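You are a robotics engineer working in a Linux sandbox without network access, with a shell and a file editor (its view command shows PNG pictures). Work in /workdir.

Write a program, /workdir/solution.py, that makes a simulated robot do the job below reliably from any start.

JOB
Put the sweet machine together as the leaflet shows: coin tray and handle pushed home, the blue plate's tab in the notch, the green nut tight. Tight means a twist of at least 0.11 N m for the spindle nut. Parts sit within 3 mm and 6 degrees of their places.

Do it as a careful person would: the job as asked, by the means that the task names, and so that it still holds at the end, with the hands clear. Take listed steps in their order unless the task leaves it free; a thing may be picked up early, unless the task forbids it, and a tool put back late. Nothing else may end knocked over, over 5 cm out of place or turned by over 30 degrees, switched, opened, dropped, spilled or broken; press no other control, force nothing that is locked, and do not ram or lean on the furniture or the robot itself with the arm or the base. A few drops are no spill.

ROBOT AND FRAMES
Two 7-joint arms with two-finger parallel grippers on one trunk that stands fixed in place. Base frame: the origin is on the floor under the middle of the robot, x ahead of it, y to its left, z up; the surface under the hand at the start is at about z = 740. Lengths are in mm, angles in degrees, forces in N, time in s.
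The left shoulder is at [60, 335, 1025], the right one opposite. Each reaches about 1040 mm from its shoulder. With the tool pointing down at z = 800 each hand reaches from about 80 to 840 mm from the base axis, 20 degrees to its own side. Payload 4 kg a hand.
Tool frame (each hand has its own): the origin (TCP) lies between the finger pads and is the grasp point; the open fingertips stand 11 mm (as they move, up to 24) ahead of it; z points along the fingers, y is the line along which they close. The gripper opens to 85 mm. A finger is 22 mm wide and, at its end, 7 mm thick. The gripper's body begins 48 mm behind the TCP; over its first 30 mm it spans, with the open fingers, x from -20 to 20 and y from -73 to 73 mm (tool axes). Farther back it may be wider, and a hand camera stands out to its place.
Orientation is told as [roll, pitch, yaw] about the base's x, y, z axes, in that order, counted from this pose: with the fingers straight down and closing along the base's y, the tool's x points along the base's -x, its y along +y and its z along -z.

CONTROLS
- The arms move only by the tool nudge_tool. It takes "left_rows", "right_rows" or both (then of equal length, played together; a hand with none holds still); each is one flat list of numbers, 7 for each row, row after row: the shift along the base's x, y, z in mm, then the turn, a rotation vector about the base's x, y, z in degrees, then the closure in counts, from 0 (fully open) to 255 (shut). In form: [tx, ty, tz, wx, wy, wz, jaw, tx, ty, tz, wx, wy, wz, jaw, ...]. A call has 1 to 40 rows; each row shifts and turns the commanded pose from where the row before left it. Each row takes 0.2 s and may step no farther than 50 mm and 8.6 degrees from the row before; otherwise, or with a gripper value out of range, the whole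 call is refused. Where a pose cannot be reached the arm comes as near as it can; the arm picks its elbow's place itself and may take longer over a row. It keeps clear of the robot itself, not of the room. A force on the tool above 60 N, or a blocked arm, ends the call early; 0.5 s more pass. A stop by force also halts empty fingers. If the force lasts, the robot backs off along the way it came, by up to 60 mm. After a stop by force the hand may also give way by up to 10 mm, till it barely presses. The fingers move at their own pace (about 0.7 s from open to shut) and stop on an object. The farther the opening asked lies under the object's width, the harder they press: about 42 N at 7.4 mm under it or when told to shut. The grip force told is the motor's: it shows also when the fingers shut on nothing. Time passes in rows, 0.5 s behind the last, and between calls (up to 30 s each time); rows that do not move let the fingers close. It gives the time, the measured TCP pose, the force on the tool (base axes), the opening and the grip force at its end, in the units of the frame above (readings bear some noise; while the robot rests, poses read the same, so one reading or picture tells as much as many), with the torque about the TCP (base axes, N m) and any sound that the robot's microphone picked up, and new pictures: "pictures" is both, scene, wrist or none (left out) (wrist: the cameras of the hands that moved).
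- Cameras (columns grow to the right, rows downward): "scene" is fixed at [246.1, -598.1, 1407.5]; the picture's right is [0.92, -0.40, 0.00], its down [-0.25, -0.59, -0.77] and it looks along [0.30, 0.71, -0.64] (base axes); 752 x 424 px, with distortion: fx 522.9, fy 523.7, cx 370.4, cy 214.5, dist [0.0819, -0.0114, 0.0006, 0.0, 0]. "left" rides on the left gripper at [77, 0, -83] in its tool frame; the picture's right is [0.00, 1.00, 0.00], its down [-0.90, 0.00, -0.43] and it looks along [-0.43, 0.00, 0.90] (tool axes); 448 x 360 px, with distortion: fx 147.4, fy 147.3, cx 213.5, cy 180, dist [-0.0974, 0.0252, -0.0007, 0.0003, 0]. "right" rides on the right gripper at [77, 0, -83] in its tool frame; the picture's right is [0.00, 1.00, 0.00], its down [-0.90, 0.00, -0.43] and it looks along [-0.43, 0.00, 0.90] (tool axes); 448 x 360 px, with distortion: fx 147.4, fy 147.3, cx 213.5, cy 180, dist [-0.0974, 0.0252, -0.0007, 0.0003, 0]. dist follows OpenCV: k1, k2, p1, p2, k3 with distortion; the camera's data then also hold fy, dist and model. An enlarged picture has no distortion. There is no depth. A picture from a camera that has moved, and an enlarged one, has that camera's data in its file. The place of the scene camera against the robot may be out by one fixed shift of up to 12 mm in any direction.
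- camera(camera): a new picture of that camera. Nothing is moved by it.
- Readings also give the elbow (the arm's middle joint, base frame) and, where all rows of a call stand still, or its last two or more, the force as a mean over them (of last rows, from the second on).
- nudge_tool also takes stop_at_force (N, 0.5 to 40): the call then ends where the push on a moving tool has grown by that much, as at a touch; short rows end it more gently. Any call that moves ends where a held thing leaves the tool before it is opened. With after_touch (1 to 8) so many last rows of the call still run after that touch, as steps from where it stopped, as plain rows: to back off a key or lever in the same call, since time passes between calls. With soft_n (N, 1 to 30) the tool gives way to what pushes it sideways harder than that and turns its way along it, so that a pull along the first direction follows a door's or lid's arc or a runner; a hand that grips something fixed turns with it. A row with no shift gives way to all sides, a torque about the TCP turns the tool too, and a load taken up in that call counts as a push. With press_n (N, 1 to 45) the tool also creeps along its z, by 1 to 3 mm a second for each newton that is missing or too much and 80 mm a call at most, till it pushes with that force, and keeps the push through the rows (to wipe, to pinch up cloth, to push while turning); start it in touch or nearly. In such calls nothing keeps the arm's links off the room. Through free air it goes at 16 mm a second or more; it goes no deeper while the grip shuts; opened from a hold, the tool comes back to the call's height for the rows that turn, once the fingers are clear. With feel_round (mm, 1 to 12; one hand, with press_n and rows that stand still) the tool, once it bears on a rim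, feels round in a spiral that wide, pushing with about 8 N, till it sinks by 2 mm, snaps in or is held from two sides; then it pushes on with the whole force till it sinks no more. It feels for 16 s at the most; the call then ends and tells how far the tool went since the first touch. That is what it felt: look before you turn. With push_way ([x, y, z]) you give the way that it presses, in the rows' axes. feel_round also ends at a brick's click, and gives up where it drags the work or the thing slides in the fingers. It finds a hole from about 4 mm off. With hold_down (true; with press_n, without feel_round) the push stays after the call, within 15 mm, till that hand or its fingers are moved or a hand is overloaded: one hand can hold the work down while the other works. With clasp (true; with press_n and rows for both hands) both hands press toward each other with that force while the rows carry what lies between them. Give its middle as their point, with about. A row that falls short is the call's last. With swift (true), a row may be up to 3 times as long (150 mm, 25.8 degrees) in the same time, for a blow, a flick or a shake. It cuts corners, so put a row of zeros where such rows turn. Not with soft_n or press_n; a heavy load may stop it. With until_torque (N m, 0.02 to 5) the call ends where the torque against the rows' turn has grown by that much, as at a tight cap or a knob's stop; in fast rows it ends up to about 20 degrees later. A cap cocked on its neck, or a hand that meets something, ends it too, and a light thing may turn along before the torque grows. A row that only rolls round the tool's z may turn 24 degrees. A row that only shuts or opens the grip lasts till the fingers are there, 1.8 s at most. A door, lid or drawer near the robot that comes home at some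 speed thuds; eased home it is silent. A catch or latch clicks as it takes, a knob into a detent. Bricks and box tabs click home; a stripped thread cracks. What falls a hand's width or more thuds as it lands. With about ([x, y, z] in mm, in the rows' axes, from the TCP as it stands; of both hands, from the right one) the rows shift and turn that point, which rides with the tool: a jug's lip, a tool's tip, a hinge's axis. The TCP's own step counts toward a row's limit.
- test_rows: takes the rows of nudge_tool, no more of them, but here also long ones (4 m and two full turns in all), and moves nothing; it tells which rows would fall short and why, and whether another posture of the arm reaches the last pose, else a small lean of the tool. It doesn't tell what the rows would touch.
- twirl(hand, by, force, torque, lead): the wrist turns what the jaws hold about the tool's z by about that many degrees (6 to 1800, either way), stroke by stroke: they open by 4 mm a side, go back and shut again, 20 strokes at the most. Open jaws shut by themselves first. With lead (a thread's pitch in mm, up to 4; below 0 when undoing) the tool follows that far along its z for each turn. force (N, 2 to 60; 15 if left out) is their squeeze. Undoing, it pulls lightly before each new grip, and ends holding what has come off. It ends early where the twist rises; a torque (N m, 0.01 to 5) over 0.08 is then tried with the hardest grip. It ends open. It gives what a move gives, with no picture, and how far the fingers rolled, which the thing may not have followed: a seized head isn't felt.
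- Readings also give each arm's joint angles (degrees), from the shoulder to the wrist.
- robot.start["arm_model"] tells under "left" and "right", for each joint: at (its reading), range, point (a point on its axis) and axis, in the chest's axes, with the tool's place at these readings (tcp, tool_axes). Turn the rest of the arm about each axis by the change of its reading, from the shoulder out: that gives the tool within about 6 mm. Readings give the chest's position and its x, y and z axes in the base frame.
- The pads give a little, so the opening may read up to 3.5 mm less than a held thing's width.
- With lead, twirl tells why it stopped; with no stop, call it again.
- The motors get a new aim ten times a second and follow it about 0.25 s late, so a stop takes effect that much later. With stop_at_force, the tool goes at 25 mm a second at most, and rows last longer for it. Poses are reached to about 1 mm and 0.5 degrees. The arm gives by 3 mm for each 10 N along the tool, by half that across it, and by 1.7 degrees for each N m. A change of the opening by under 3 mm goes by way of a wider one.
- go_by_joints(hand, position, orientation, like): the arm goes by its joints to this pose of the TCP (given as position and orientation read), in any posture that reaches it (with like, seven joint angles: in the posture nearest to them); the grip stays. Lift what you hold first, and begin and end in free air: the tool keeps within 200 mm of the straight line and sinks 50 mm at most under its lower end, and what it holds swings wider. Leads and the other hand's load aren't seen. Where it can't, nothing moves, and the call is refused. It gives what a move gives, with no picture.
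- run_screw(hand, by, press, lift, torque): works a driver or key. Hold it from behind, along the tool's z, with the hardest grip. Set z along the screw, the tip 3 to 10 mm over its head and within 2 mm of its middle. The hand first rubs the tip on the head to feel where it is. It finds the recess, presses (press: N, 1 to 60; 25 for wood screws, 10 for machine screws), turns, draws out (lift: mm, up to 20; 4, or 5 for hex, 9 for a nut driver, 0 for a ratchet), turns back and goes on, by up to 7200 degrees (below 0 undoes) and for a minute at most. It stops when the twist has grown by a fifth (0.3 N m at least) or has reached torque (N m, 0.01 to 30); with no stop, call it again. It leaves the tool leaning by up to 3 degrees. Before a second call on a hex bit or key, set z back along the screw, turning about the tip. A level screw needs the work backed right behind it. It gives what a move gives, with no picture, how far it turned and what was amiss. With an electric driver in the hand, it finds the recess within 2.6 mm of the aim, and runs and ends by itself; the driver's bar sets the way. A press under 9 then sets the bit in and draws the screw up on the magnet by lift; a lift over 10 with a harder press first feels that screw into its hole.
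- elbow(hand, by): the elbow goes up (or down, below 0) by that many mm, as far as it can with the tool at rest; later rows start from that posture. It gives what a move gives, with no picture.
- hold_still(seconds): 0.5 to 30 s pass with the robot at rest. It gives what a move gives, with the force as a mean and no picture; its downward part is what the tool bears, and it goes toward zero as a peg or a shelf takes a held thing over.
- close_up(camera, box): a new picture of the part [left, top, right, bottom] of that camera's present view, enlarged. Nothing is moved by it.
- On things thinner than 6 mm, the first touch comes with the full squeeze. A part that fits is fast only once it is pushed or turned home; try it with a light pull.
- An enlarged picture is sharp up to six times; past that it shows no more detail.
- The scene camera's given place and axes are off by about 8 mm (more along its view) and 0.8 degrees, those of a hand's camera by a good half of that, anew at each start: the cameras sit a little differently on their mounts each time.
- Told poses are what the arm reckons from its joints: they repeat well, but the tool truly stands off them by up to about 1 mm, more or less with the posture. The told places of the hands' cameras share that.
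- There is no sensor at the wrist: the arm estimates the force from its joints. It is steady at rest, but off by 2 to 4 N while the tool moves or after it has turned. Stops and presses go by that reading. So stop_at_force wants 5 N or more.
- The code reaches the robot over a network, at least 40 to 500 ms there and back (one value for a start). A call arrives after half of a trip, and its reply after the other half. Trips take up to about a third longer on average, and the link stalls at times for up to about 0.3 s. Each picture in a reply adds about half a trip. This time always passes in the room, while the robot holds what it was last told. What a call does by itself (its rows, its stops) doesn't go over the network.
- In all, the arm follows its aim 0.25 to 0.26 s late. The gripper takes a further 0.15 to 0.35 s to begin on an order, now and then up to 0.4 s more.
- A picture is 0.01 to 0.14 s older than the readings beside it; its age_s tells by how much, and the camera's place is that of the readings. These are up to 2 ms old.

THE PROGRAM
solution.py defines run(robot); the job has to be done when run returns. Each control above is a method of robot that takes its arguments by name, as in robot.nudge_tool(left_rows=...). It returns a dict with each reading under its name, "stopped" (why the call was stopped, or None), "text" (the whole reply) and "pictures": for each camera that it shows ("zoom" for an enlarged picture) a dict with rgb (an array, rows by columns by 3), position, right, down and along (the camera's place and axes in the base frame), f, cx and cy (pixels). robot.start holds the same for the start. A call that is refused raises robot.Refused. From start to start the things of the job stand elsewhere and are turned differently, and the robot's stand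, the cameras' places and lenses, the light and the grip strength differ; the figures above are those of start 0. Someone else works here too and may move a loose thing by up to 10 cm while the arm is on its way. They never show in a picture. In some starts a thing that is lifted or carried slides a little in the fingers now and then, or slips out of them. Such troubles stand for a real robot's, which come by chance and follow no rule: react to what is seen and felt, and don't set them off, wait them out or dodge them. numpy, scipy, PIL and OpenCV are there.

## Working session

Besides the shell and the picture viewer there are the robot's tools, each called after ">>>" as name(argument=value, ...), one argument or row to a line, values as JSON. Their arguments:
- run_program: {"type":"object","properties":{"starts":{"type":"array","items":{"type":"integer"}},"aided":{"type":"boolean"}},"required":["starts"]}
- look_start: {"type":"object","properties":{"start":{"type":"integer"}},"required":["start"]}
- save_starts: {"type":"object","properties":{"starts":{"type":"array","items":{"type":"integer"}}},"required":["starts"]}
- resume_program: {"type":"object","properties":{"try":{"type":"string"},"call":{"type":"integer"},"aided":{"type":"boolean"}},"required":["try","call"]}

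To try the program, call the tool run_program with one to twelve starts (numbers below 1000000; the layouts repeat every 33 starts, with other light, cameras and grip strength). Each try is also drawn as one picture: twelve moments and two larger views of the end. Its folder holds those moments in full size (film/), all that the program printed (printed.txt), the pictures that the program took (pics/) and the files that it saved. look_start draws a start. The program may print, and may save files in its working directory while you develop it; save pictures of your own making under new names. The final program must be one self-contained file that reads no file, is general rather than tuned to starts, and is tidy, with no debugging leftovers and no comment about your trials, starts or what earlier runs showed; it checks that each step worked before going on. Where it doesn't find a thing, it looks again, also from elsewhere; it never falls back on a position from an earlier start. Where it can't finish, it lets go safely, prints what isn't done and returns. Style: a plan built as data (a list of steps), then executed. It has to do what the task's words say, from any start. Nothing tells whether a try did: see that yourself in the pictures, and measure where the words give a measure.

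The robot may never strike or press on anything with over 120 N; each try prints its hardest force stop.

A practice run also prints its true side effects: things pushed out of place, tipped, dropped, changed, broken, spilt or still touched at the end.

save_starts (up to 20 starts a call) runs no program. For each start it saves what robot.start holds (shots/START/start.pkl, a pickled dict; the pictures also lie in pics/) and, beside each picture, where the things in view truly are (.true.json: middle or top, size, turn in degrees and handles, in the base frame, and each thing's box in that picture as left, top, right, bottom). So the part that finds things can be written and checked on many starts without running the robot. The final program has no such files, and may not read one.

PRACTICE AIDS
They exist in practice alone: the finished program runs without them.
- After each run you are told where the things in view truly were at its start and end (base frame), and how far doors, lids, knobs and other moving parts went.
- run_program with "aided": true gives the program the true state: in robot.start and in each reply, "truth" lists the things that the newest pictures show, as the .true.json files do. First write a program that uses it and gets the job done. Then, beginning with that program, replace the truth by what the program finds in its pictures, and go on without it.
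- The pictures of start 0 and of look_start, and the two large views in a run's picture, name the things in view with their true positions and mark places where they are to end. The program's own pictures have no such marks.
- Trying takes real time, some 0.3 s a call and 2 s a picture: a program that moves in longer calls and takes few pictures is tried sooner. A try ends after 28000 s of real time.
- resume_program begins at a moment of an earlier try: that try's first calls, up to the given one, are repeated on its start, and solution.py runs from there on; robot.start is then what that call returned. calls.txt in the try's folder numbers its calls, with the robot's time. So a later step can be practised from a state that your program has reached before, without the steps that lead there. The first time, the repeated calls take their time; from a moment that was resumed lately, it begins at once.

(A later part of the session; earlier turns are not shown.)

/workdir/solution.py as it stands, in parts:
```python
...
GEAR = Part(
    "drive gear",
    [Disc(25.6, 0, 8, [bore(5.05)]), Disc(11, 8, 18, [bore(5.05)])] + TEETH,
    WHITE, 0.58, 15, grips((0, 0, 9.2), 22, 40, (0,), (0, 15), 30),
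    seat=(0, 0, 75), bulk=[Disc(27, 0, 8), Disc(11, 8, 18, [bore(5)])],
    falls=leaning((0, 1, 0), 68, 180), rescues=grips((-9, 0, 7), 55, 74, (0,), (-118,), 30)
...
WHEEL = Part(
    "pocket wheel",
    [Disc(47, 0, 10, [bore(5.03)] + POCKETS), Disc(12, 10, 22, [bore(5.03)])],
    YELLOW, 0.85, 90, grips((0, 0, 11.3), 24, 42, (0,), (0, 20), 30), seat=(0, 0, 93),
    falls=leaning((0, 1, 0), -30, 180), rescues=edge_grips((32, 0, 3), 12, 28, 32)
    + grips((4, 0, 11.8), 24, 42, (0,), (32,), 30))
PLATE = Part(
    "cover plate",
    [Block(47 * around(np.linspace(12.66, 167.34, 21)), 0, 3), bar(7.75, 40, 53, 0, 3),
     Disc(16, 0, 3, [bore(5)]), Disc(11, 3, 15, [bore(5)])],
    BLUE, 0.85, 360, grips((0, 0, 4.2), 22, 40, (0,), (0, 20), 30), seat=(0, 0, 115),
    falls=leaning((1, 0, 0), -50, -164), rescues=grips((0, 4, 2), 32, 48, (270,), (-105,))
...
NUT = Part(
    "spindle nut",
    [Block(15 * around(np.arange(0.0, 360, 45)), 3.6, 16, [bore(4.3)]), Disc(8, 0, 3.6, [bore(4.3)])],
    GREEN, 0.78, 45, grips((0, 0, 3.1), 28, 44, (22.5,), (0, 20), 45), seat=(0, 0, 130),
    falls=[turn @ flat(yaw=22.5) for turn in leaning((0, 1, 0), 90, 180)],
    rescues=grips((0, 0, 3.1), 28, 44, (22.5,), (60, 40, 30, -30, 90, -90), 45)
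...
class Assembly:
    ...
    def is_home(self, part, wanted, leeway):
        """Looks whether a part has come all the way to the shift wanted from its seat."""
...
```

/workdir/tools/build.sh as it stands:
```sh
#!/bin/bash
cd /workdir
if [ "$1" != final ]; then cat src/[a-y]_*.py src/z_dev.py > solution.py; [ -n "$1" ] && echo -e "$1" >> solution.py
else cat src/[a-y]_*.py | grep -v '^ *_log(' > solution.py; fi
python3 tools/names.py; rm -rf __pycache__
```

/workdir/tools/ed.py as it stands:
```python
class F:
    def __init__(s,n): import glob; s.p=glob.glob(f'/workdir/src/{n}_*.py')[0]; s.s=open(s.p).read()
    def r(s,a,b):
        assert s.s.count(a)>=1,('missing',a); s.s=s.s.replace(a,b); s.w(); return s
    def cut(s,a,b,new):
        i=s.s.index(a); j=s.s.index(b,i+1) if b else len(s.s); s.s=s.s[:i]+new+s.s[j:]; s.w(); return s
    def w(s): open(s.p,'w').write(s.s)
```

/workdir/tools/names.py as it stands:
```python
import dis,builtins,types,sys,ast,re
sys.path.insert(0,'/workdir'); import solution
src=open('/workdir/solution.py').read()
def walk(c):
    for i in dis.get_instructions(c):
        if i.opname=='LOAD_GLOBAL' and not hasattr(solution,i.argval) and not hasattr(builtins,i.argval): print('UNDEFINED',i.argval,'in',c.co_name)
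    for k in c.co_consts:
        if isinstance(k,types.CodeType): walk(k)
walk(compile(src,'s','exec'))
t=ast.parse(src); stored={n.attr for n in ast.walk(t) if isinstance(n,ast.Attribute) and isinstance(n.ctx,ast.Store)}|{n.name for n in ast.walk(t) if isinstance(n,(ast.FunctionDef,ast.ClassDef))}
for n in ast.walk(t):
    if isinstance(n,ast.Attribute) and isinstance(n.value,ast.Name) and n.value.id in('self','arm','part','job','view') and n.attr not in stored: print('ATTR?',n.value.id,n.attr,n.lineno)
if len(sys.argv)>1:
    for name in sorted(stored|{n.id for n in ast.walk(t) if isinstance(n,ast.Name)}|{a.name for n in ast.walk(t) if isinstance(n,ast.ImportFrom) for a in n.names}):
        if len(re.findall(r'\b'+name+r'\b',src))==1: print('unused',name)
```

View /workdir/tmp/a.png

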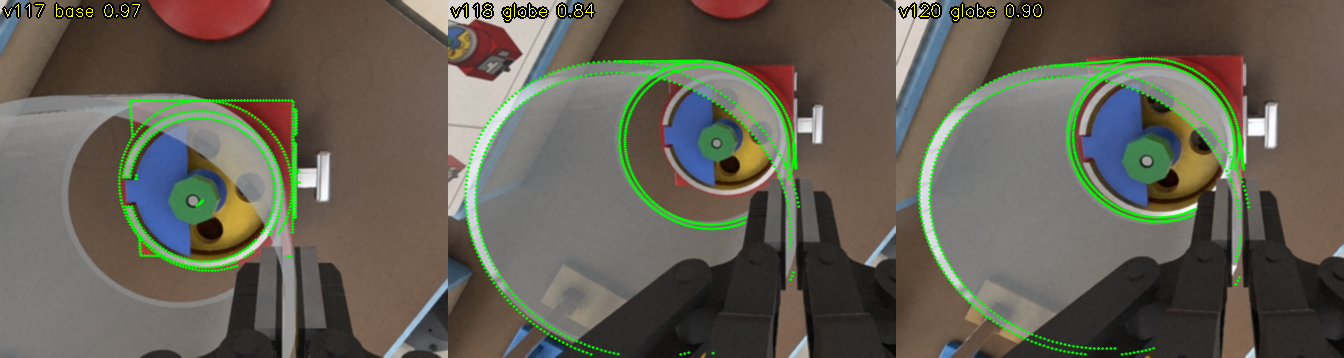

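```bash
cd /workdir/tools && cat > /tmp/e.py <<'E'
from ed import F
f=F('f')
f.r('''        if not self.is_home(part, wanted, 4 if part in (GEAR, WHEEL, NUT) else 2.9):
''','''        hard_to_judge = part in (GEAR, WHEEL, NUT) or (part is PLATE and NUT in self.fitted)
        if not self.is_home(part, wanted, 4 if hard_to_judge else 2.9):
''')
E
PYTHONPATH=.:$PYTHONPATH python3 /tmp/e.py; cd ..; tools/build.sh final; cp -r src tmp/src_082; wc -l solution.py; awk 'length>120' solution.py; grep -nE "_log|open\(['\"]|pickle|truth|import |print\(" solution.py; grep -nEi "#.*(start [0-9]|trial|earlier|tried|run [0-9])" solution.py; head -14 solution.py; python3 -m pyflakes solution.py 2>&1 | head; python3 -c "import solution"; rm -rf __pycache__; grep -n "trial" solution.py
```

```text
1787 solution.py
7:from collections import namedtuple
8:from contextlib import suppress
9:from copy import copy
10:from functools import lru_cache
11:from itertools import chain, count, pairwise, product, starmap
13:import cv2
14:import numpy as np
15:from scipy.spatial.transform import Rotation
1780:                print(f"{step.what}: {trouble}")
1785:            print("Not done: " + "; ".join(left.what for left in PLAN[number:]))
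1787:    print("The sweet machine is put together.")
1123:# Sideways shifts at which a part is tried at a gate, in turn.
"""Assembles the sweet machine in the order of its leaflet.

The parts are found by fitting their shapes to the edges in the hand cameras' pictures.
Grasps are chosen by checking reach and clearance. PLAN, at the end, lists the steps.
Lengths are in mm, angles in degrees, forces in N; poses are 4 x 4 matrices.
"""
from collections import namedtuple
from contextlib import suppress
from copy import copy
from functools import lru_cache
from itertools import chain, count, pairwise, product, starmap

import cv2
import numpy as np
python3.13: No module named pyflakes
1024:        trial = copy(self)
1025:        trial.frames, trial.doubt = self.frames | moves, doubt
1026:        frame = trial.frames[part]
1028:            if trial.best_grasp(part, frame, [frame], None, rescuing).cost < 4.5:
```

```bash
cd /workdir; sed -i 's/\btrial\b/imagined/g' src/e_plan.py; tools/build.sh final; rm -rf tmp/src_082; cp -r src tmp/src_082; cp solution.py tmp/final_082.py; awk 'length>120' solution.py; md5sum solution.py
```

```text
49c9779d1a6ac1b1c12a58f9cc8b2095  solution.py
```

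>>> run_program(
  starts=[30,31,32,500,1000,1500,2000,2500,3500,4000],
)

```text
start 30: the program ran to its end; ended at 721 s after 396 calls; force stops 0; side effects: none; picture: runs/082_start30/film.png
truly, at the start (base frame, mm): sweet machine base middle [660.0, 74.0, 813.0], turned -172.0 degrees; coin tray middle [429.0, 23.0, 753.0], turned 38.0 degrees; wing handle middle [365.0, 203.0, 748.0], turned 68.0 degrees; drive gear middle [350.0, 285.0, 749.0], turned -107.0 degrees; pocket wheel middle [485.0, 207.0, 751.0], turned 128.0 degrees; cover plate middle [509.0, -110.0, 747.0], turned 73.0 degrees; sweet machine globe middle [671.0, 252.0, 790.0], turned -85.0 degrees; sweet machine lid middle [690.0, -90.0, 761.0], turned -93.0 degrees; spindle nut middle [379.0, -76.0, 748.0], turned 46.0 degrees; square post middle [540.0, 380.0, 841.0], turned -90.0 degrees; square post middle [620.0, 380.0, 841.0], turned -90.0 degrees; brass thumb nut middle [435.0, 350.0, 748.0], turned 90.0 degrees; brass thumb nut middle [400.0, 410.0, 748.0], turned 90.0 degrees; bottle cap middle [482.0, -280.0, 749.0], turned 90.0 degrees; small soy sauce bottle middle [585.0, -260.0, 801.0], turned 3.0 degrees; post block middle [580.0, 380.0, 754.0], turned -90.0 degrees
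truly, at the end (base frame, mm): sweet machine base middle [640.0, 58.0, 813.0], turned -104.0 degrees; coin tray middle [617.0, 65.0, 758.0], turned -104.0 degrees; wing handle middle [571.0, 76.0, 792.0], turned -104.0 degrees; drive gear middle [648.0, 55.0, 824.0], turned -94.0 degrees; pocket wheel middle [648.0, 55.0, 844.0], turned 166.0 degrees; cover plate middle [666.0, 52.0, 862.0], turned -105.0 degrees; sweet machine globe middle [647.0, 56.0, 897.0], turned -100.0 degrees; sweet machine lid middle [647.0, 56.0, 960.0], turned -106.0 degrees; spindle nut middle [648.0, 56.0, 878.0], turned 31.0 degrees; square post middle [540.0, 380.0, 841.0], turned -90.0 degrees; peg hook middle [467.0, 551.0, 769.0], turned -90.0 degrees; bottle cap middle [494.0, -460.0, 749.0], turned 90.0 degrees; square post middle [620.0, 380.0, 841.0], turned -90.0 degrees; bottle cap middle [482.0, -400.0, 749.0], turned 90.0 degrees; peg hook middle [467.0, 617.0, 769.0], turned -90.0 degrees; brass thumb nut middle [400.0, 410.0, 748.0], turned 90.0 degrees
The sweet machine is put together.

start 31: the program ran to its end; ended at 876 s after 443 calls; force stops 0; side effects: none; picture: runs/082_start31/film.png
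truly, at the start (base frame, mm): sweet machine base middle [559.0, 119.0, 813.0], turned 9.0 degrees; coin tray middle [402.0, 62.0, 753.0], turned -88.0 degrees; wing handle middle [438.0, 207.0, 748.0], turned -158.0 degrees; drive gear middle [380.0, 305.0, 749.0], turned -162.0 degrees; pocket wheel middle [494.0, 304.0, 751.0], turned -77.0 degrees; cover plate middle [458.0, -57.0, 747.0], turned 147.0 degrees; sweet machine globe middle [657.0, 298.0, 790.0], turned -92.0 degrees; sweet machine lid middle [612.0, -41.0, 761.0], turned -93.0 degrees; spindle nut middle [348.0, 238.0, 748.0], turned 4.0 degrees; square post middle [540.0, 430.0, 841.0], turned -90.0 degrees; square post middle [620.0, 430.0, 841.0], turned -90.0 degrees; brass thumb nut middle [435.0, 400.0, 748.0], turned 90.0 degrees; brass thumb nut middle [400.0, 460.0, 748.0], turned 90.0 degrees; peg hook middle [467.0, 601.0, 769.0], turned -90.0 degrees; post block middle [580.0, 430.0, 754.0], turned -90.0 degrees; peg hook middle [467.0, 667.0, 769.0], turned -90.0 degrees
truly, at the end (base frame, mm): sweet machine base middle [563.0, 122.0, 813.0], turned -43.0 degrees; coin tray middle [547.0, 105.0, 758.0], turned -43.0 degrees; wing handle middle [514.0, 70.0, 792.0], turned -43.0 degrees; drive gear middle [570.0, 129.0, 824.0], turned -168.0 degrees; pocket wheel middle [570.0, 128.0, 844.0], turned -44.0 degrees; cover plate middle [582.0, 142.0, 862.0], turned -43.0 degrees; sweet machine globe middle [569.0, 129.0, 897.0], turned -104.0 degrees; sweet machine lid middle [568.0, 129.0, 960.0], turned -106.0 degrees; spindle nut middle [569.0, 128.0, 878.0], turned 1.0 degrees; square post middle [540.0, 430.0, 841.0], turned -90.0 degrees; square post middle [620.0, 430.0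, 841.0], turned -90.0 degrees; peg hook middle [467.0, 601.0, 769.0], turned -90.0 degrees; brass thumb nut middle [400.0, 460.0, 748.0], turned 90.0 degrees; bottle cap middle [494.0, -410.0, 749.0], turned 90.0 degrees; brass thumb nut middle [435.0, 400.0, 748.0], turned 90.0 degrees; bottle caddy middle [610.0, -480.0, 775.0], turned -90.0 degrees
The sweet machine is put together.

start 32: the program ran to its end; ended at 779 s after 409 calls; force stops 0; side effects: none; picture: runs/082_start32/film.png
truly, at the start (base frame, mm): sweet machine base middle [596.0, 30.0, 813.0], turned -77.0 degrees; coin tray middle [380.0, -77.0, 753.0], turned -97.0 degrees; wing handle middle [510.0, -139.0, 748.0], turned -113.0 degrees; drive gear middle [349.0, 206.0, 749.0], turned -21.0 degrees; pocket wheel middle [476.0, 194.0, 751.0], turned -44.0 degrees; cover plate middle [377.0, -211.0, 747.0], turned -146.0 degrees; sweet machine globe middle [636.0, 186.0, 790.0], turned -91.0 degrees; sweet machine lid middle [637.0, -126.0, 761.0], turned -179.0 degrees; spindle nut middle [425.0, 0.0, 748.0], turned -58.0 degrees; square post middle [540.0, 330.0, 841.0], turned -90.0 degrees; square post middle [620.0, 330.0, 841.0], turned -90.0 degrees; brass thumb nut middle [435.0, 300.0, 748.0], turned 90.0 degrees; post block middle [580.0, 330.0, 754.0], turned -90.0 degrees; brass thumb nut middle [400.0, 360.0, 748.0], turned 90.0 degrees; small soy sauce bottle middle [585.0, -310.0, 801.0], turned 3.0 degrees; peg hook middle [467.0, 501.0, 769.0], turned -90.0 degrees
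truly, at the end (base frame, mm): sweet machine base middle [596.0, 30.0, 813.0], turned -77.0 degrees; coin tray middle [574.0, 25.0, 758.0], turned -77.0 degrees; wing handle middle [527.0, 13.0, 792.0], turned -77.0 degrees; drive gear middle [605.0, 31.0, 824.0], turned -37.0 degrees; pocket wheel middle [605.0, 31.0, 844.0], turned -77.0 degrees; cover plate middle [623.0, 36.0, 862.0], turned -79.0 degrees; sweet machine globe middle [604.0, 32.0, 897.0], turned -107.0 degrees; sweet machine lid middle [604.0, 32.0, 960.0], turned -165.0 degrees; spindle nut middle [605.0, 32.0, 878.0], turned -77.0 degrees; peg hook middle [467.0, 501.0, 769.0], turned -90.0 degrees; square post middle [540.0, 330.0, 841.0], turned -90.0 degrees; peg hook middle [467.0, 567.0, 769.0], turned -90.0 degrees; bottle cap middle [494.0, -510.0, 749.0], turned 90.0 degrees; bottle cap middle [482.0, -450.0, 749.0], turned 90.0 degrees; small cooking oil bottle middle [585.0, -385.0, 801.0], turned -16.0 degrees; bottle cap middle [494.0, -390.0, 749.0], turned 90.0 degrees
The sweet machine is put together.

start 500: the program ran to its end; ended at 818 s after 462 calls; force stops 0; side effects: none; picture: runs/082_start500/film.png
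truly, at the start (base frame, mm): sweet machine base middle [622.0, -80.0, 813.0], turned -176.0 degrees; coin tray middle [475.0, -112.0, 753.0], turned -75.0 degrees; wing handle middle [372.0, -50.0, 748.0], turned 39.0 degrees; drive gear middle [357.0, 134.0, 749.0], turned -136.0 degrees; pocket wheel middle [480.0, 18.0, 751.0], turned -177.0 degrees; cover plate middle [471.0, -223.0, 747.0], turned -95.0 degrees; sweet machine globe middle [653.0, 108.0, 790.0], turned -77.0 degrees; sweet machine lid middle [629.0, -241.0, 761.0], turned -83.0 degrees; spindle nut middle [387.0, -224.0, 748.0], turned 56.0 degrees; small soy sauce bottle middle [585.0, -410.0, 801.0], turned 3.0 degrees; square post middle [540.0, 230.0, 841.0], turned -90.0 degrees; bottle cap middle [482.0, -430.0, 749.0], turned 90.0 degrees; small fish sauce bottle middle [660.0, -410.0, 801.0], turned 10.0 degrees; small cooking oil bottle middle [585.0, -485.0, 801.0], turned -16.0 degrees; square post middle [620.0, 230.0, 841.0], turned -90.0 degrees; bottle cap middle [494.0, -490.0, 749.0], turned 90.0 degrees
truly, at the end (base frame, mm): sweet machine base middle [650.0, -84.0, 813.0], turned -104.0 degrees; coin tray middle [628.0, -79.0, 758.0], turned -104.0 degrees; wing handle middle [581.0, -67.0, 792.0], turned -104.0 degrees; drive gear middle [658.0, -86.0, 824.0], turned -124.0 degrees; pocket wheel middle [658.0, -86.0, 844.0], turned 165.0 degrees; cover plate middle [676.0, -91.0, 862.0], turned -106.0 degrees; sweet machine globe middle [658.0, -86.0, 897.0], turned -96.0 degrees; sweet machine lid middle [658.0, -86.0, 960.0], turned -69.0 degrees; spindle nut middle [659.0, -86.0, 878.0], turned 76.0 degrees; peg hook middle [467.0, 467.0, 769.0], turned -90.0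 degrees; peg hook middle [467.0, 533.0, 769.0], turned -90.0 degrees; small cooking oil bottle middle [585.0, -485.0, 801.0], turned -16.0 degrees; peg hook middle [467.0, 401.0, 769.0], turned -90.0 degrees; hook rest middle [495.0, 500.0, 754.0], turned -90.0 degrees; bottle cap middle [494.0, -490.0, 749.0], turned 90.0 degrees; small soy sauce bottle middle [585.0, -410.0, 801.0], turned 3.0 degrees
measure the right camera's mount: the right camera's views of the cover plate disagree
The sweet machine is put together.

start 1000: the program ran to its end; ended at 719 s after 424 calls; force stops 0; side effects: none; picture: runs/082_start1000/film.png
truly, at the start (base frame, mm): sweet machine base middle [666.0, 38.0, 813.0], turned -92.0 degrees; coin tray middle [424.0, -174.0, 753.0], turned -104.0 degrees; wing handle middle [536.0, 11.0, 748.0], turned -107.0 degrees; drive gear middle [494.0, 85.0, 749.0], turned 76.0 degrees; pocket wheel middle [509.0, 220.0, 751.0], turned 2.0 degrees; cover plate middle [573.0, -103.0, 747.0], turned 18.0 degrees; sweet machine globe middle [710.0, 196.0, 790.0], turned -75.0 degrees; sweet machine lid middle [727.0, -128.0, 761.0], turned -86.0 degrees; spindle nut middle [467.0, -32.0, 748.0], turned -27.0 degrees; square post middle [590.0, 330.0, 841.0], turned -90.0 degrees; square post middle [670.0, 330.0, 841.0], turned -90.0 degrees; brass thumb nut middle [485.0, 300.0, 748.0], turned 90.0 degrees; brass thumb nut middle [450.0, 360.0, 748.0], turned 90.0 degrees; post block middle [630.0, 330.0, 754.0], turned -90.0 degrees; peg hook middle [517.0, 501.0, 769.0], turned -90.0 degrees; peg hook middle [517.0, 567.0, 769.0], turned -90.0 degrees
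truly, at the end (base frame, mm): sweet machine base middle [666.0, 38.0, 813.0], turned -92.0 degrees; coin tray middle [643.0, 38.0, 758.0], turned -92.0 degrees; wing handle middle [595.0, 41.0, 792.0], turned -92.0 degrees; drive gear middle [675.0, 38.0, 824.0], turned 83.0 degrees; pocket wheel middle [675.0, 37.0, 844.0], turned -2.0 degrees; cover plate middle [693.0, 37.0, 862.0], turned -93.0 degrees; sweet machine globe middle [675.0, 37.0, 897.0], turned -78.0 degrees; sweet machine lid middle [675.0, 37.0, 960.0], turned -57.0 degrees; spindle nut middle [675.0, 38.0, 878.0], turned -48.0 degrees; peg hook middle [517.0, 501.0, 769.0], turned -90.0 degrees; peg hook middle [517.0, 567.0, 769.0], turned -90.0 degrees; square post middle [590.0, 330.0, 841.0], turned -90.0 degrees; bottle cap middle [532.0, -450.0, 749.0], turned 90.0 degrees; bottle cap middle [544.0, -510.0, 749.0], turned 90.0 degrees; hook bar middle [422.0, 600.0, 753.0], turned -90.0 degrees; bottle cap middle [544.0, -390.0, 749.0], turned 90.0 degrees
The sweet machine is put together.

start 1500: the program ran to its end; ended at 933 s after 504 calls; force stops 0; side effects: none; picture: runs/082_start1500/film.png
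truly, at the start (base frame, mm): sweet machine base middle [773.0, -17.0, 813.0], turned 179.0 degrees; coin tray middle [599.0, -259.0, 753.0], turned 71.0 degrees; wing handle middle [557.0, 193.0, 748.0], turned -77.0 degrees; drive gear middle [498.0, 85.0, 749.0], turned -4.0 degrees; pocket wheel middle [547.0, -103.0, 751.0], turned -92.0 degrees; cover plate middle [651.0, -49.0, 747.0], turned -84.0 degrees; sweet machine globe middle [687.0, 156.0, 790.0], turned 103.0 degrees; sweet machine lid middle [767.0, -197.0, 761.0], turned -87.0 degrees; spindle nut middle [497.0, -208.0, 748.0], turned -19.0 degrees; small soy sauce bottle middle [685.0, -360.0, 801.0], turned 3.0 degrees; bottle cap middle [582.0, -380.0, 749.0], turned 90.0 degrees; square post middle [640.0, 280.0, 841.0], turned -90.0 degrees; brass thumb nut middle [535.0, 250.0, 748.0], turned 90.0 degrees; brass thumb nut middle [500.0, 310.0, 748.0], turned 90.0 degrees; small fish sauce bottle middle [760.0, -360.0, 801.0], turned 10.0 degrees; small cooking oil bottle middle [685.0, -435.0, 801.0], turned -16.0 degrees
truly, at the end (base frame, mm): sweet machine base middle [652.0, -10.0, 813.0], turned -113.0 degrees; coin tray middle [630.0, -2.0, 758.0], turned -114.0 degrees; wing handle middle [586.0, 17.0, 792.0], turned -113.0 degrees; drive gear middle [660.0, -13.0, 824.0], turned 2.0 degrees; pocket wheel middle [660.0, -13.0, 844.0], turned -113.0 degrees; cover plate middle [677.0, -22.0, 862.0], turned -116.0 degrees; sweet machine globe middle [660.0, -14.0, 897.0], turned 112.0 degrees; sweet machine lid middle [659.0, -13.0, 960.0], turned -79.0 degrees; spindle nut middle [660.0, -14.0, 878.0], turned -24.0 degrees; hook bar middle [472.0, 550.0, 753.0], turned -90.0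 degrees; peg hook middle [567.0, 517.0, 769.0], turned -90.0 degrees; peg hook middle [567.0, 451.0, 769.0], turned -90.0 degrees; peg hook middle [567.0, 583.0, 769.0], turned -90.0 degrees; bottle cap middle [582.0, -500.0, 749.0], turned 90.0 degrees; bottle cap middle [594.0, -440.0, 749.0], turned 90.0 degrees; hook rest middle [595.0, 550.0, 754.0], turned -90.0 degrees
push the wing handle home: the wing handle is not firm in the fingers
The sweet machine is put together.

start 2000: the program ran to its end; ended at 867 s after 425 calls; force stops 0; side effects: none; picture: runs/082_start2000/film.png
truly, at the start (base frame, mm): sweet machine base middle [639.0, 69.0, 813.0], turned 174.0 degrees; coin tray middle [518.0, 76.0, 753.0], turned 0.0 degrees; wing handle middle [373.0, 149.0, 748.0], turned 149.0 degrees; drive gear middle [358.0, 272.0, 749.0], turned 60.0 degrees; pocket wheel middle [471.0, 222.0, 751.0], turned 96.0 degrees; cover plate middle [419.0, -72.0, 747.0], turned -77.0 degrees; sweet machine globe middle [657.0, 251.0, 790.0], turned -75.0 degrees; sweet machine lid middle [669.0, -147.0, 762.0], turned 6.0 degrees; spindle nut middle [348.0, 34.0, 748.0], turned 152.0 degrees; square post middle [540.0, 380.0, 841.0], turned -90.0 degrees; square post middle [620.0, 380.0, 841.0], turned -90.0 degrees; post block middle [580.0, 380.0, 754.0], turned -90.0 degrees; brass thumb nut middle [435.0, 350.0, 748.0], turned 90.0 degrees; small soy sauce bottle middle [585.0, -260.0, 801.0], turned 3.0 degrees; peg hook middle [467.0, 551.0, 769.0], turned -90.0 degrees; brass thumb nut middle [400.0, 410.0, 748.0], turned 90.0 degrees
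truly, at the end (base frame, mm): sweet machine base middle [631.0, 56.0, 813.0], turned -119.0 degrees; coin tray middle [611.0, 68.0, 758.0], turned -120.0 degrees; wing handle middle [570.0, 91.0, 792.0], turned -119.0 degrees; drive gear middle [639.0, 51.0, 824.0], turned 55.0 degrees; pocket wheel middle [639.0, 51.0, 844.0], turned 61.0 degrees; cover plate middle [655.0, 42.0, 862.0], turned -122.0 degrees; sweet machine globe middle [639.0, 51.0, 897.0], turned -74.0 degrees; sweet machine lid middle [639.0, 51.0, 960.0], turned 6.0 degrees; spindle nut middle [639.0, 51.0, 878.0], turned 151.0 degrees; square post middle [540.0, 380.0, 841.0], turned -90.0 degrees; peg hook middle [467.0, 551.0, 769.0], turned -90.0 degrees; bottle cap middle [494.0, -460.0, 749.0], turned 90.0 degrees; square post middle [620.0, 380.0, 841.0], turned -90.0 degrees; bottle cap middle [482.0, -400.0, 749.0], turned 90.0 degrees; peg hook middle [467.0, 617.0, 769.0], turned -90.0 degrees; brass thumb nut middle [400.0, 410.0, 748.0], turned 90.0 degrees
The sweet machine is put together.

start 2500: the program ran to its end; ended at 741 s after 445 calls; force stops 0; side effects: none; picture: runs/082_start2500/film.png
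truly, at the start (base frame, mm): sweet machine base middle [623.0, -84.0, 813.0], turned -99.0 degrees; coin tray middle [361.0, -231.0, 753.0], turned -124.0 degrees; wing handle middle [376.0, -134.0, 748.0], turned -25.0 degrees; drive gear middle [361.0, 109.0, 749.0], turned -124.0 degrees; pocket wheel middle [506.0, 59.0, 751.0], turned -91.0 degrees; cover plate middle [515.0, -303.0, 747.0], turned -92.0 degrees; sweet machine globe middle [655.0, 101.0, 790.0], turned -2.0 degrees; sweet machine lid middle [674.0, -234.0, 761.0], turned -89.0 degrees; spindle nut middle [463.0, -45.0, 748.0], turned 176.0 degrees; square post middle [540.0, 230.0, 841.0], turned -90.0 degrees; square post middle [620.0, 230.0, 841.0], turned -90.0 degrees; brass thumb nut middle [435.0, 200.0, 748.0], turned 90.0 degrees; post block middle [580.0, 230.0, 754.0], turned -90.0 degrees; brass thumb nut middle [400.0, 260.0, 748.0], turned 90.0 degrees; peg hook middle [467.0, 401.0, 769.0], turned -90.0 degrees; peg hook middle [467.0, 467.0, 769.0], turned -90.0 degrees
truly, at the end (base frame, mm): sweet machine base middle [623.0, -84.0, 813.0], turned -100.0 degrees; coin tray middle [601.0, -78.0, 758.0], turned -100.0 degrees; wing handle middle [553.0, -72.0, 792.0], turned -100.0 degrees; drive gear middle [632.0, -85.0, 824.0], turned -135.0 degrees; pocket wheel middle [632.0, -85.0, 844.0], turned -100.0 degrees; cover plate middle [650.0, -88.0, 862.0], turned -101.0 degrees; sweet machine globe middle [632.0, -84.0, 897.0], turned -11.0 degrees; sweet machine lid middle [632.0, -84.0, 960.0], turned -99.0 degrees; spindle nut middle [632.0, -85.0, 878.0], turned 170.0 degrees; peg hook middle [467.0, 467.0, 769.0], turned -90.0 degrees; small cooking oil bottle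 middle [585.0, -485.0, 801.0], turned -16.0 degrees; peg hook middle [467.0, 533.0, 769.0], turned -90.0 degrees; small soy sauce bottle middle [585.0, -410.0, 801.0], turned 3.0 degrees; peg hook middle [467.0, 401.0, 769.0], turned -90.0 degrees; bottle cap middle [494.0, -490.0, 749.0], turned 90.0 degrees; hook rest middle [495.0, 500.0, 754.0], turned -90.0 degrees
measure the left camera's mount: the left camera's views of the pocket wheel disagree
The sweet machine is put together.

start 3500: the program ran to its end; ended at 861 s after 458 calls; force stops 0; side effects: none; picture: runs/082_start3500/film.png
truly, at the start (base frame, mm): sweet machine base middle [749.0, 89.0, 813.0], turned 90.0 degrees; coin tray middle [492.0, 77.0, 753.0], turned 108.0 degrees; wing handle middle [626.0, -48.0, 748.0], turned -74.0 degrees; drive gear middle [457.0, 289.0, 749.0], turned 114.0 degrees; pocket wheel middle [590.0, 236.0, 751.0], turned -99.0 degrees; cover plate middle [515.0, -40.0, 747.0], turned 10.0 degrees; sweet machine globe middle [767.0, 262.0, 790.0], turned -93.0 degrees; sweet machine lid middle [735.0, -114.0, 761.0], turned -176.0 degrees; spindle nut middle [611.0, 47.0, 748.0], turned -60.0 degrees; square post middle [640.0, 380.0, 841.0], turned -90.0 degrees; brass thumb nut middle [535.0, 350.0, 748.0], turned 90.0 degrees; brass thumb nut middle [500.0, 410.0, 748.0], turned 90.0 degrees; square post middle [720.0, 380.0, 841.0], turned -90.0 degrees; post block middle [680.0, 380.0, 754.0], turned -90.0 degrees; bottle cap middle [582.0, -280.0, 749.0], turned 90.0 degrees; small soy sauce bottle middle [685.0, -260.0, 801.0], turned 3.0 degrees
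truly, at the end (base frame, mm): sweet machine base middle [703.0, 134.0, 813.0], turned -45.0 degrees; coin tray middle [688.0, 116.0, 758.0], turned -45.0 degrees; wing handle middle [653.0, 83.0, 792.0], turned -45.0 degrees; drive gear middle [709.0, 140.0, 824.0], turned 101.0 degrees; pocket wheel middle [709.0, 140.0, 844.0], turned -134.0 degrees; cover plate middle [721.0, 154.0, 862.0], turned -44.0 degrees; sweet machine globe middle [710.0, 140.0, 897.0], turned -105.0 degrees; sweet machine lid middle [710.0, 141.0, 960.0], turned 166.0 degrees; spindle nut middle [709.0, 140.0, 878.0], turned -44.0 degrees; square post middle [640.0, 380.0, 841.0], turned -90.0 degrees; brass thumb nut middle [500.0, 410.0, 748.0], turned 90.0 degrees; peg hook middle [567.0, 551.0, 769.0], turned -90.0 degrees; bottle cap middle [594.0, -460.0, 749.0], turned 90.0 degrees; bottle cap middle [582.0, -400.0, 749.0], turned 90.0 degrees; peg hook middle [567.0, 617.0, 769.0], turned -90.0 degrees; brass thumb nut middle [535.0, 350.0, 748.0], turned 90.0 degrees
put the lid on: the lid is not firm in the fingers
The sweet machine is put together.

start 4000: the program ran to its end; ended at 683 s after 374 calls; force stops 0; side effects: none; picture: runs/082_start4000/film.png
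truly, at the start (base frame, mm): sweet machine base middle [675.0, -70.0, 813.0], turned -90.0 degrees; coin tray middle [460.0, -17.0, 753.0], turned -171.0 degrees; wing handle middle [572.0, -177.0, 748.0], turned -87.0 degrees; drive gear middle [407.0, 112.0, 749.0], turned -3.0 degrees; pocket wheel middle [520.0, 108.0, 751.0], turned -95.0 degrees; cover plate middle [554.0, -275.0, 747.0], turned 75.0 degrees; sweet machine globe middle [700.0, 101.0, 790.0], turned 27.0 degrees; sweet machine lid middle [693.0, -248.0, 761.0], turned -92.0 degrees; spindle nut middle [503.0, -143.0, 748.0], turned -74.0 degrees; square post middle [590.0, 230.0, 841.0], turned -90.0 degrees; brass thumb nut middle [485.0, 200.0, 748.0], turned 90.0 degrees; square post middle [670.0, 230.0, 841.0], turned -90.0 degrees; brass thumb nut middle [450.0, 260.0, 748.0], turned 90.0 degrees; post block middle [630.0, 230.0, 754.0], turned -90.0 degrees; peg hook middle [517.0, 401.0, 769.0], turned -90.0 degrees; bottle cap middle [532.0, -430.0, 749.0], turned 90.0 degrees
truly, at the end (base frame, mm): sweet machine base middle [675.0, -71.0, 813.0], turned -90.0 degrees; coin tray middle [652.0, -71.0, 758.0], turned -90.0 degrees; wing handle middle [605.0, -70.0, 792.0], turned -90.0 degrees; drive gear middle [685.0, -70.0, 824.0], turned -5.0 degrees; pocket wheel middle [685.0, -70.0, 844.0], turned -90.0 degrees; cover plate middle [703.0, -71.0, 862.0], turned -93.0 degrees; sweet machine globe middle [684.0, -70.0, 897.0], turned 22.0 degrees; sweet machine lid middle [683.0, -71.0, 960.0], turned -62.0 degrees; spindle nut middle [684.0, -71.0, 878.0], turned -91.0 degrees; peg hook middle [517.0, 467.0, 769.0], turned -90.0 degrees; peg hook middle [517.0, 533.0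, 769.0], turned -90.0 degrees; hook bar middle [422.0, 500.0, 753.0], turned -90.0 degrees; peg hook middle [517.0, 401.0, 769.0], turned -90.0 degrees; bottle cap middle [544.0, -490.0, 749.0], turned 90.0 degrees; hook rest middle [545.0, 500.0, 754.0], turned -90.0 degrees; bottle cap middle [532.0, -550.0, 749.0], turned 90.0 degrees
The sweet machine is put together.
```

```bash
cd /workdir; md5sum solution.py tmp/final_082.py; ls runs/082_start1500 runs/082_start1500/film; grep -n "until_torque" runs/082_start1500/calls.txt | tail -2 | cut -c1-330; echo; for s in 30 31 32 500 1000 1500 2000 2500 3500 4000; do echo "$s: $(grep -ciE 'left the tool' runs/082_start$s/calls.txt) left, $(grep -ciE 'thud|crack' runs/082_start$s/calls.txt) sounds"; done; sed -n 200,203p runs/082_start1500/calls.txt | cut -c1-250; cat tools/pp.py | head -30
```

```text
49c9779d1a6ac1b1c12a58f9cc8b2095  solution.py
49c9779d1a6ac1b1c12a58f9cc8b2095  tmp/final_082.py
runs/082_start1500:
calls.txt
film
film.png
pics
printed.txt
solution.py

runs/082_start1500/film:
00_0s.png
01_40s.png
02_82s.png
03_108s.png
04_158s.png
05_223s.png
06_317s.png
07_437s.png
08_603s.png
09_705s.png
10_832s.png
11_933s.png

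30: 0 left, 0 sounds
31: 0 left, 0 sounds
32: 0 left, 0 sounds
500: 0 left, 0 sounds
1000: 0 left, 0 sounds
1500: 0 left, 0 sounds
2000: 0 left, 0 sounds
2500: 0 left, 0 sounds
3500: 0 left, 0 sounds
4000: 0 left, 0 sounds
200 374.7 s test_rows
201 377.1 s nudge_tool
202 378.8 s nudge_tool
203 380.9 s nudge_tool
# pp.py RUN first last : list camera poses;  pp.py RUN show n n n : montage of the program's own pictures
import sys,glob,json,cv2,numpy as np
run=sys.argv[1]; F={int(f.split('/')[-1].split('_')[0]):f for f in sorted(glob.glob(f'/workdir/runs/{run}/pics/*.png'))}
if sys.argv[2]=='show':
    ims=[]
    for n in map(int,sys.argv[3:]):
        im=cv2.resize(cv2.imread(F[n]),(448,360)); cv2.putText(im,str(n),(5,20),0,.7,(0,255,255),2); ims.append(im)
    c=3 if len(ims)!=4 else 2
    while len(ims)%c: ims.append(0*ims[0])
    cv2.imwrite('/workdir/tmp/a.png',np.vstack([np.hstack(ims[i:i+c]) for i in range(0,len(ims),c)]))
else:
    for n,f in F.items():
        if int(sys.argv[2])<=n<=int(sys.argv[3]):
            j=json.load(open(f[:-3]+'json')); h,w=cv2.imread(f).shape[:2]
            r=np.array(j['along'])+np.array(j['right'])*(w/2-j['cx'])/j['f']+np.array(j['down'])*(h/2-j['cy'])/j['f']; p=np.array(j['position'])
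            print(n,p.round().astype(int),'f%d'%j['f'],'at',(p+r*(748-p[2])/r[2])[:2].round().astype(int))
```

View /workdir/runs/082_start31/film.png

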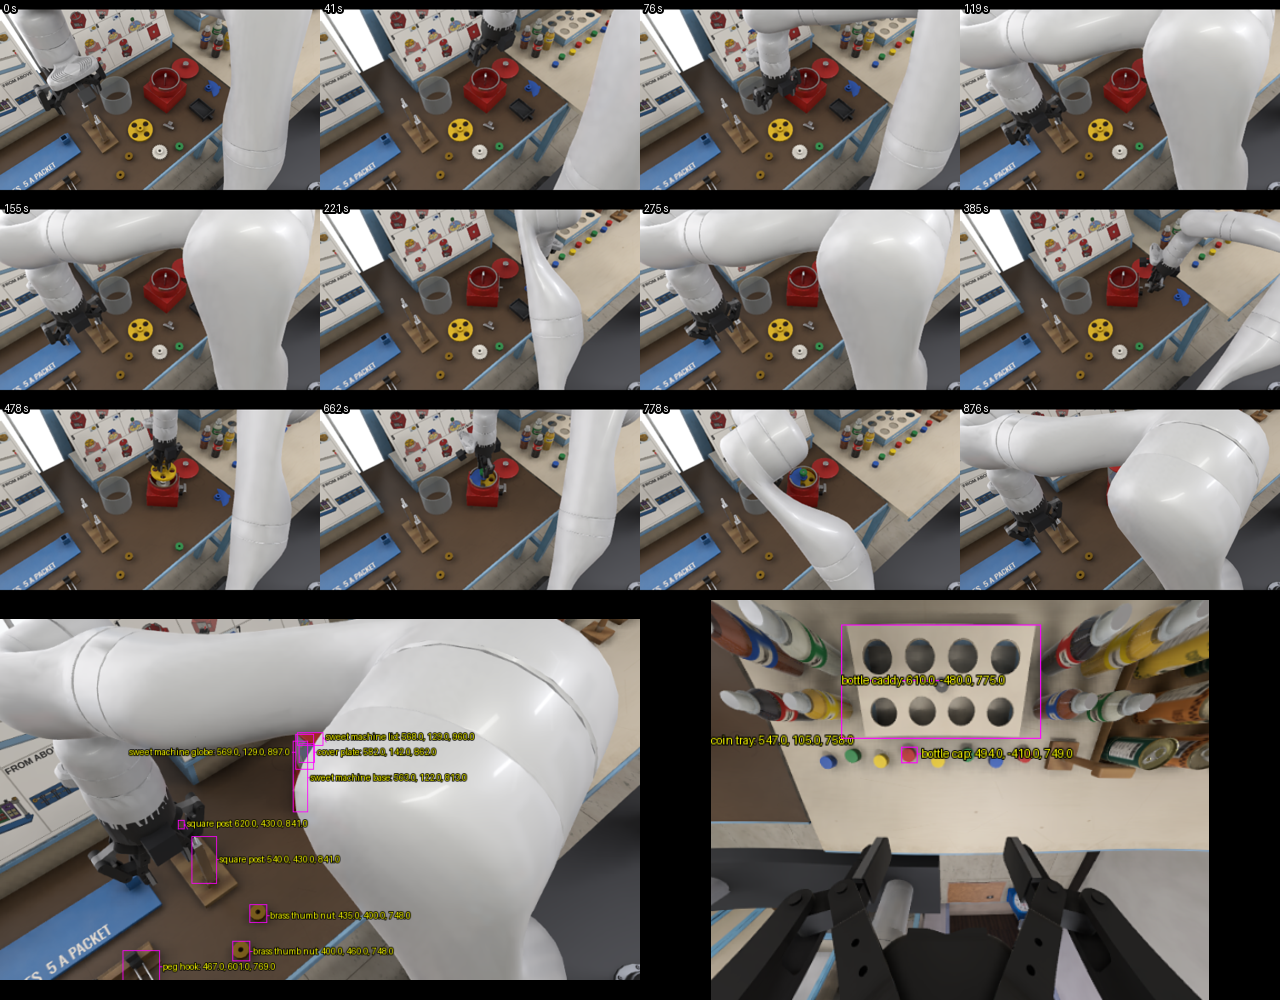

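```bash
cd /workdir && md5sum solution.py tmp/final_082.py && ls runs | grep '^082' && for d in runs/082_*; do echo "== $d"; cat $d/printed.txt; ls $d/pics/*.png | wc -l; ls $d/film | tr '\n' ' '; echo; done; cat tools/pp.py
```

```text
49c9779d1a6ac1b1c12a58f9cc8b2095  solution.py
49c9779d1a6ac1b1c12a58f9cc8b2095  tmp/final_082.py
082_start1000
082_start1500
082_start2000
082_start2500
082_start30
082_start31
082_start32
082_start3500
082_start4000
082_start500
== runs/082_start1000
The sweet machine is put together.
111
00_0s.png 01_27s.png 02_73s.png 03_100s.png 04_127s.png 05_162s.png 06_231s.png 07_293s.png 08_364s.png 09_450s.png 10_626s.png 11_719s.png 
== runs/082_start1500
push the wing handle home: the wing handle is not firm in the fingers
The sweet machine is put together.
129
00_0s.png 01_40s.png 02_82s.png 03_108s.png 04_158s.png 05_223s.png 06_317s.png 07_437s.png 08_603s.png 09_705s.png 10_832s.png 11_933s.png 
== runs/082_start2000
The sweet machine is put together.
108
00_0s.png 01_38s.png 02_63s.png 03_104s.png 04_153s.png 05_217s.png 06_276s.png 07_385s.png 08_535s.png 09_695s.png 10_774s.png 11_867s.png 
== runs/082_start2500
measure the left camera's mount: the left camera's views of the pocket wheel disagree
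The sweet machine is put together.
123
00_0s.png 01_32s.png 02_75s.png 03_104s.png 04_137s.png 05_175s.png 06_244s.png 07_306s.png 08_385s.png 09_475s.png 10_653s.png 11_741s.png 
== runs/082_start30
The sweet machine is put together.
109
00_0s.png 01_33s.png 02_63s.png 03_106s.png 04_135s.png 05_169s.png 06_217s.png 07_273s.png 08_340s.png 09_472s.png 10_588s.png 11_721s.png 
== runs/082_start31
The sweet machine is put together.
115
00_0s.png 01_41s.png 02_76s.png 03_119s.png 04_155s.png 05_221s.png 06_275s.png 07_385s.png 08_478s.png 09_662s.png 10_778s.png 11_876s.png 
== runs/082_start32
The sweet machine is put together.
108
00_0s.png 01_30s.png 02_68s.png 03_97s.png 04_127s.png 05_181s.png 06_229s.png 07_330s.png 08_414s.png 09_517s.png 10_713s.png 11_779s.png 
== runs/082_start3500
put the lid on: the lid is not firm in the fingers
The sweet machine is put together.
116
00_0s.png 01_40s.png 02_69s.png 03_108s.png 04_161s.png 05_201s.png 06_283s.png 07_351s.png 08_482s.png 09_675s.png 10_750s.png 11_861s.png 
== runs/082_start4000
The sweet machine is put together.
106
00_0s.png 01_27s.png 02_61s.png 03_99s.png 04_126s.png 05_160s.png 06_209s.png 07_258s.png 08_325s.png 09_454s.png 10_566s.png 11_683s.png 
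== runs/082_start500
measure the right camera's mount: the right camera's views of the cover plate disagree
The sweet machine is put together.
123
00_0s.png 01_40s.png 02_66s.png 03_109s.png 04_141s.png 05_203s.png 06_254s.png 07_359s.png 08_451s.png 09_624s.png 10_732s.png 11_818s.png 
# pp.py RUN first last : list camera poses;  pp.py RUN show n n n : montage of the program's own pictures
import sys,glob,json,cv2,numpy as np
run=sys.argv[1]; F={int(f.split('/')[-1].split('_')[0]):f for f in sorted(glob.glob(f'/workdir/runs/{run}/pics/*.png'))}
if sys.argv[2]=='show':
    ims=[]
    for n in map(int,sys.argv[3:]):
        im=cv2.resize(cv2.imread(F[n]),(448,360)); cv2.putText(im,str(n),(5,20),0,.7,(0,255,255),2); ims.append(im)
    c=3 if len(ims)!=4 else 2
    while len(ims)%c: ims.append(0*ims[0])
    cv2.imwrite('/workdir/tmp/a.png',np.vstack([np.hstack(ims[i:i+c]) for i in range(0,len(ims),c)]))
else:
    for n,f in F.items():
        if int(sys.argv[2])<=n<=int(sys.argv[3]):
            j=json.load(open(f[:-3]+'json')); h,w=cv2.imread(f).shape[:2]
            r=np.array(j['along'])+np.array(j['right'])*(w/2-j['cx'])/j['f']+np.array(j['down'])*(h/2-j['cy'])/j['f']; p=np.array(j['position'])
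            print(n,p.round().astype(int),'f%d'%j['f'],'at',(p+r*(748-p[2])/r[2])[:2].round().astype(int))
```

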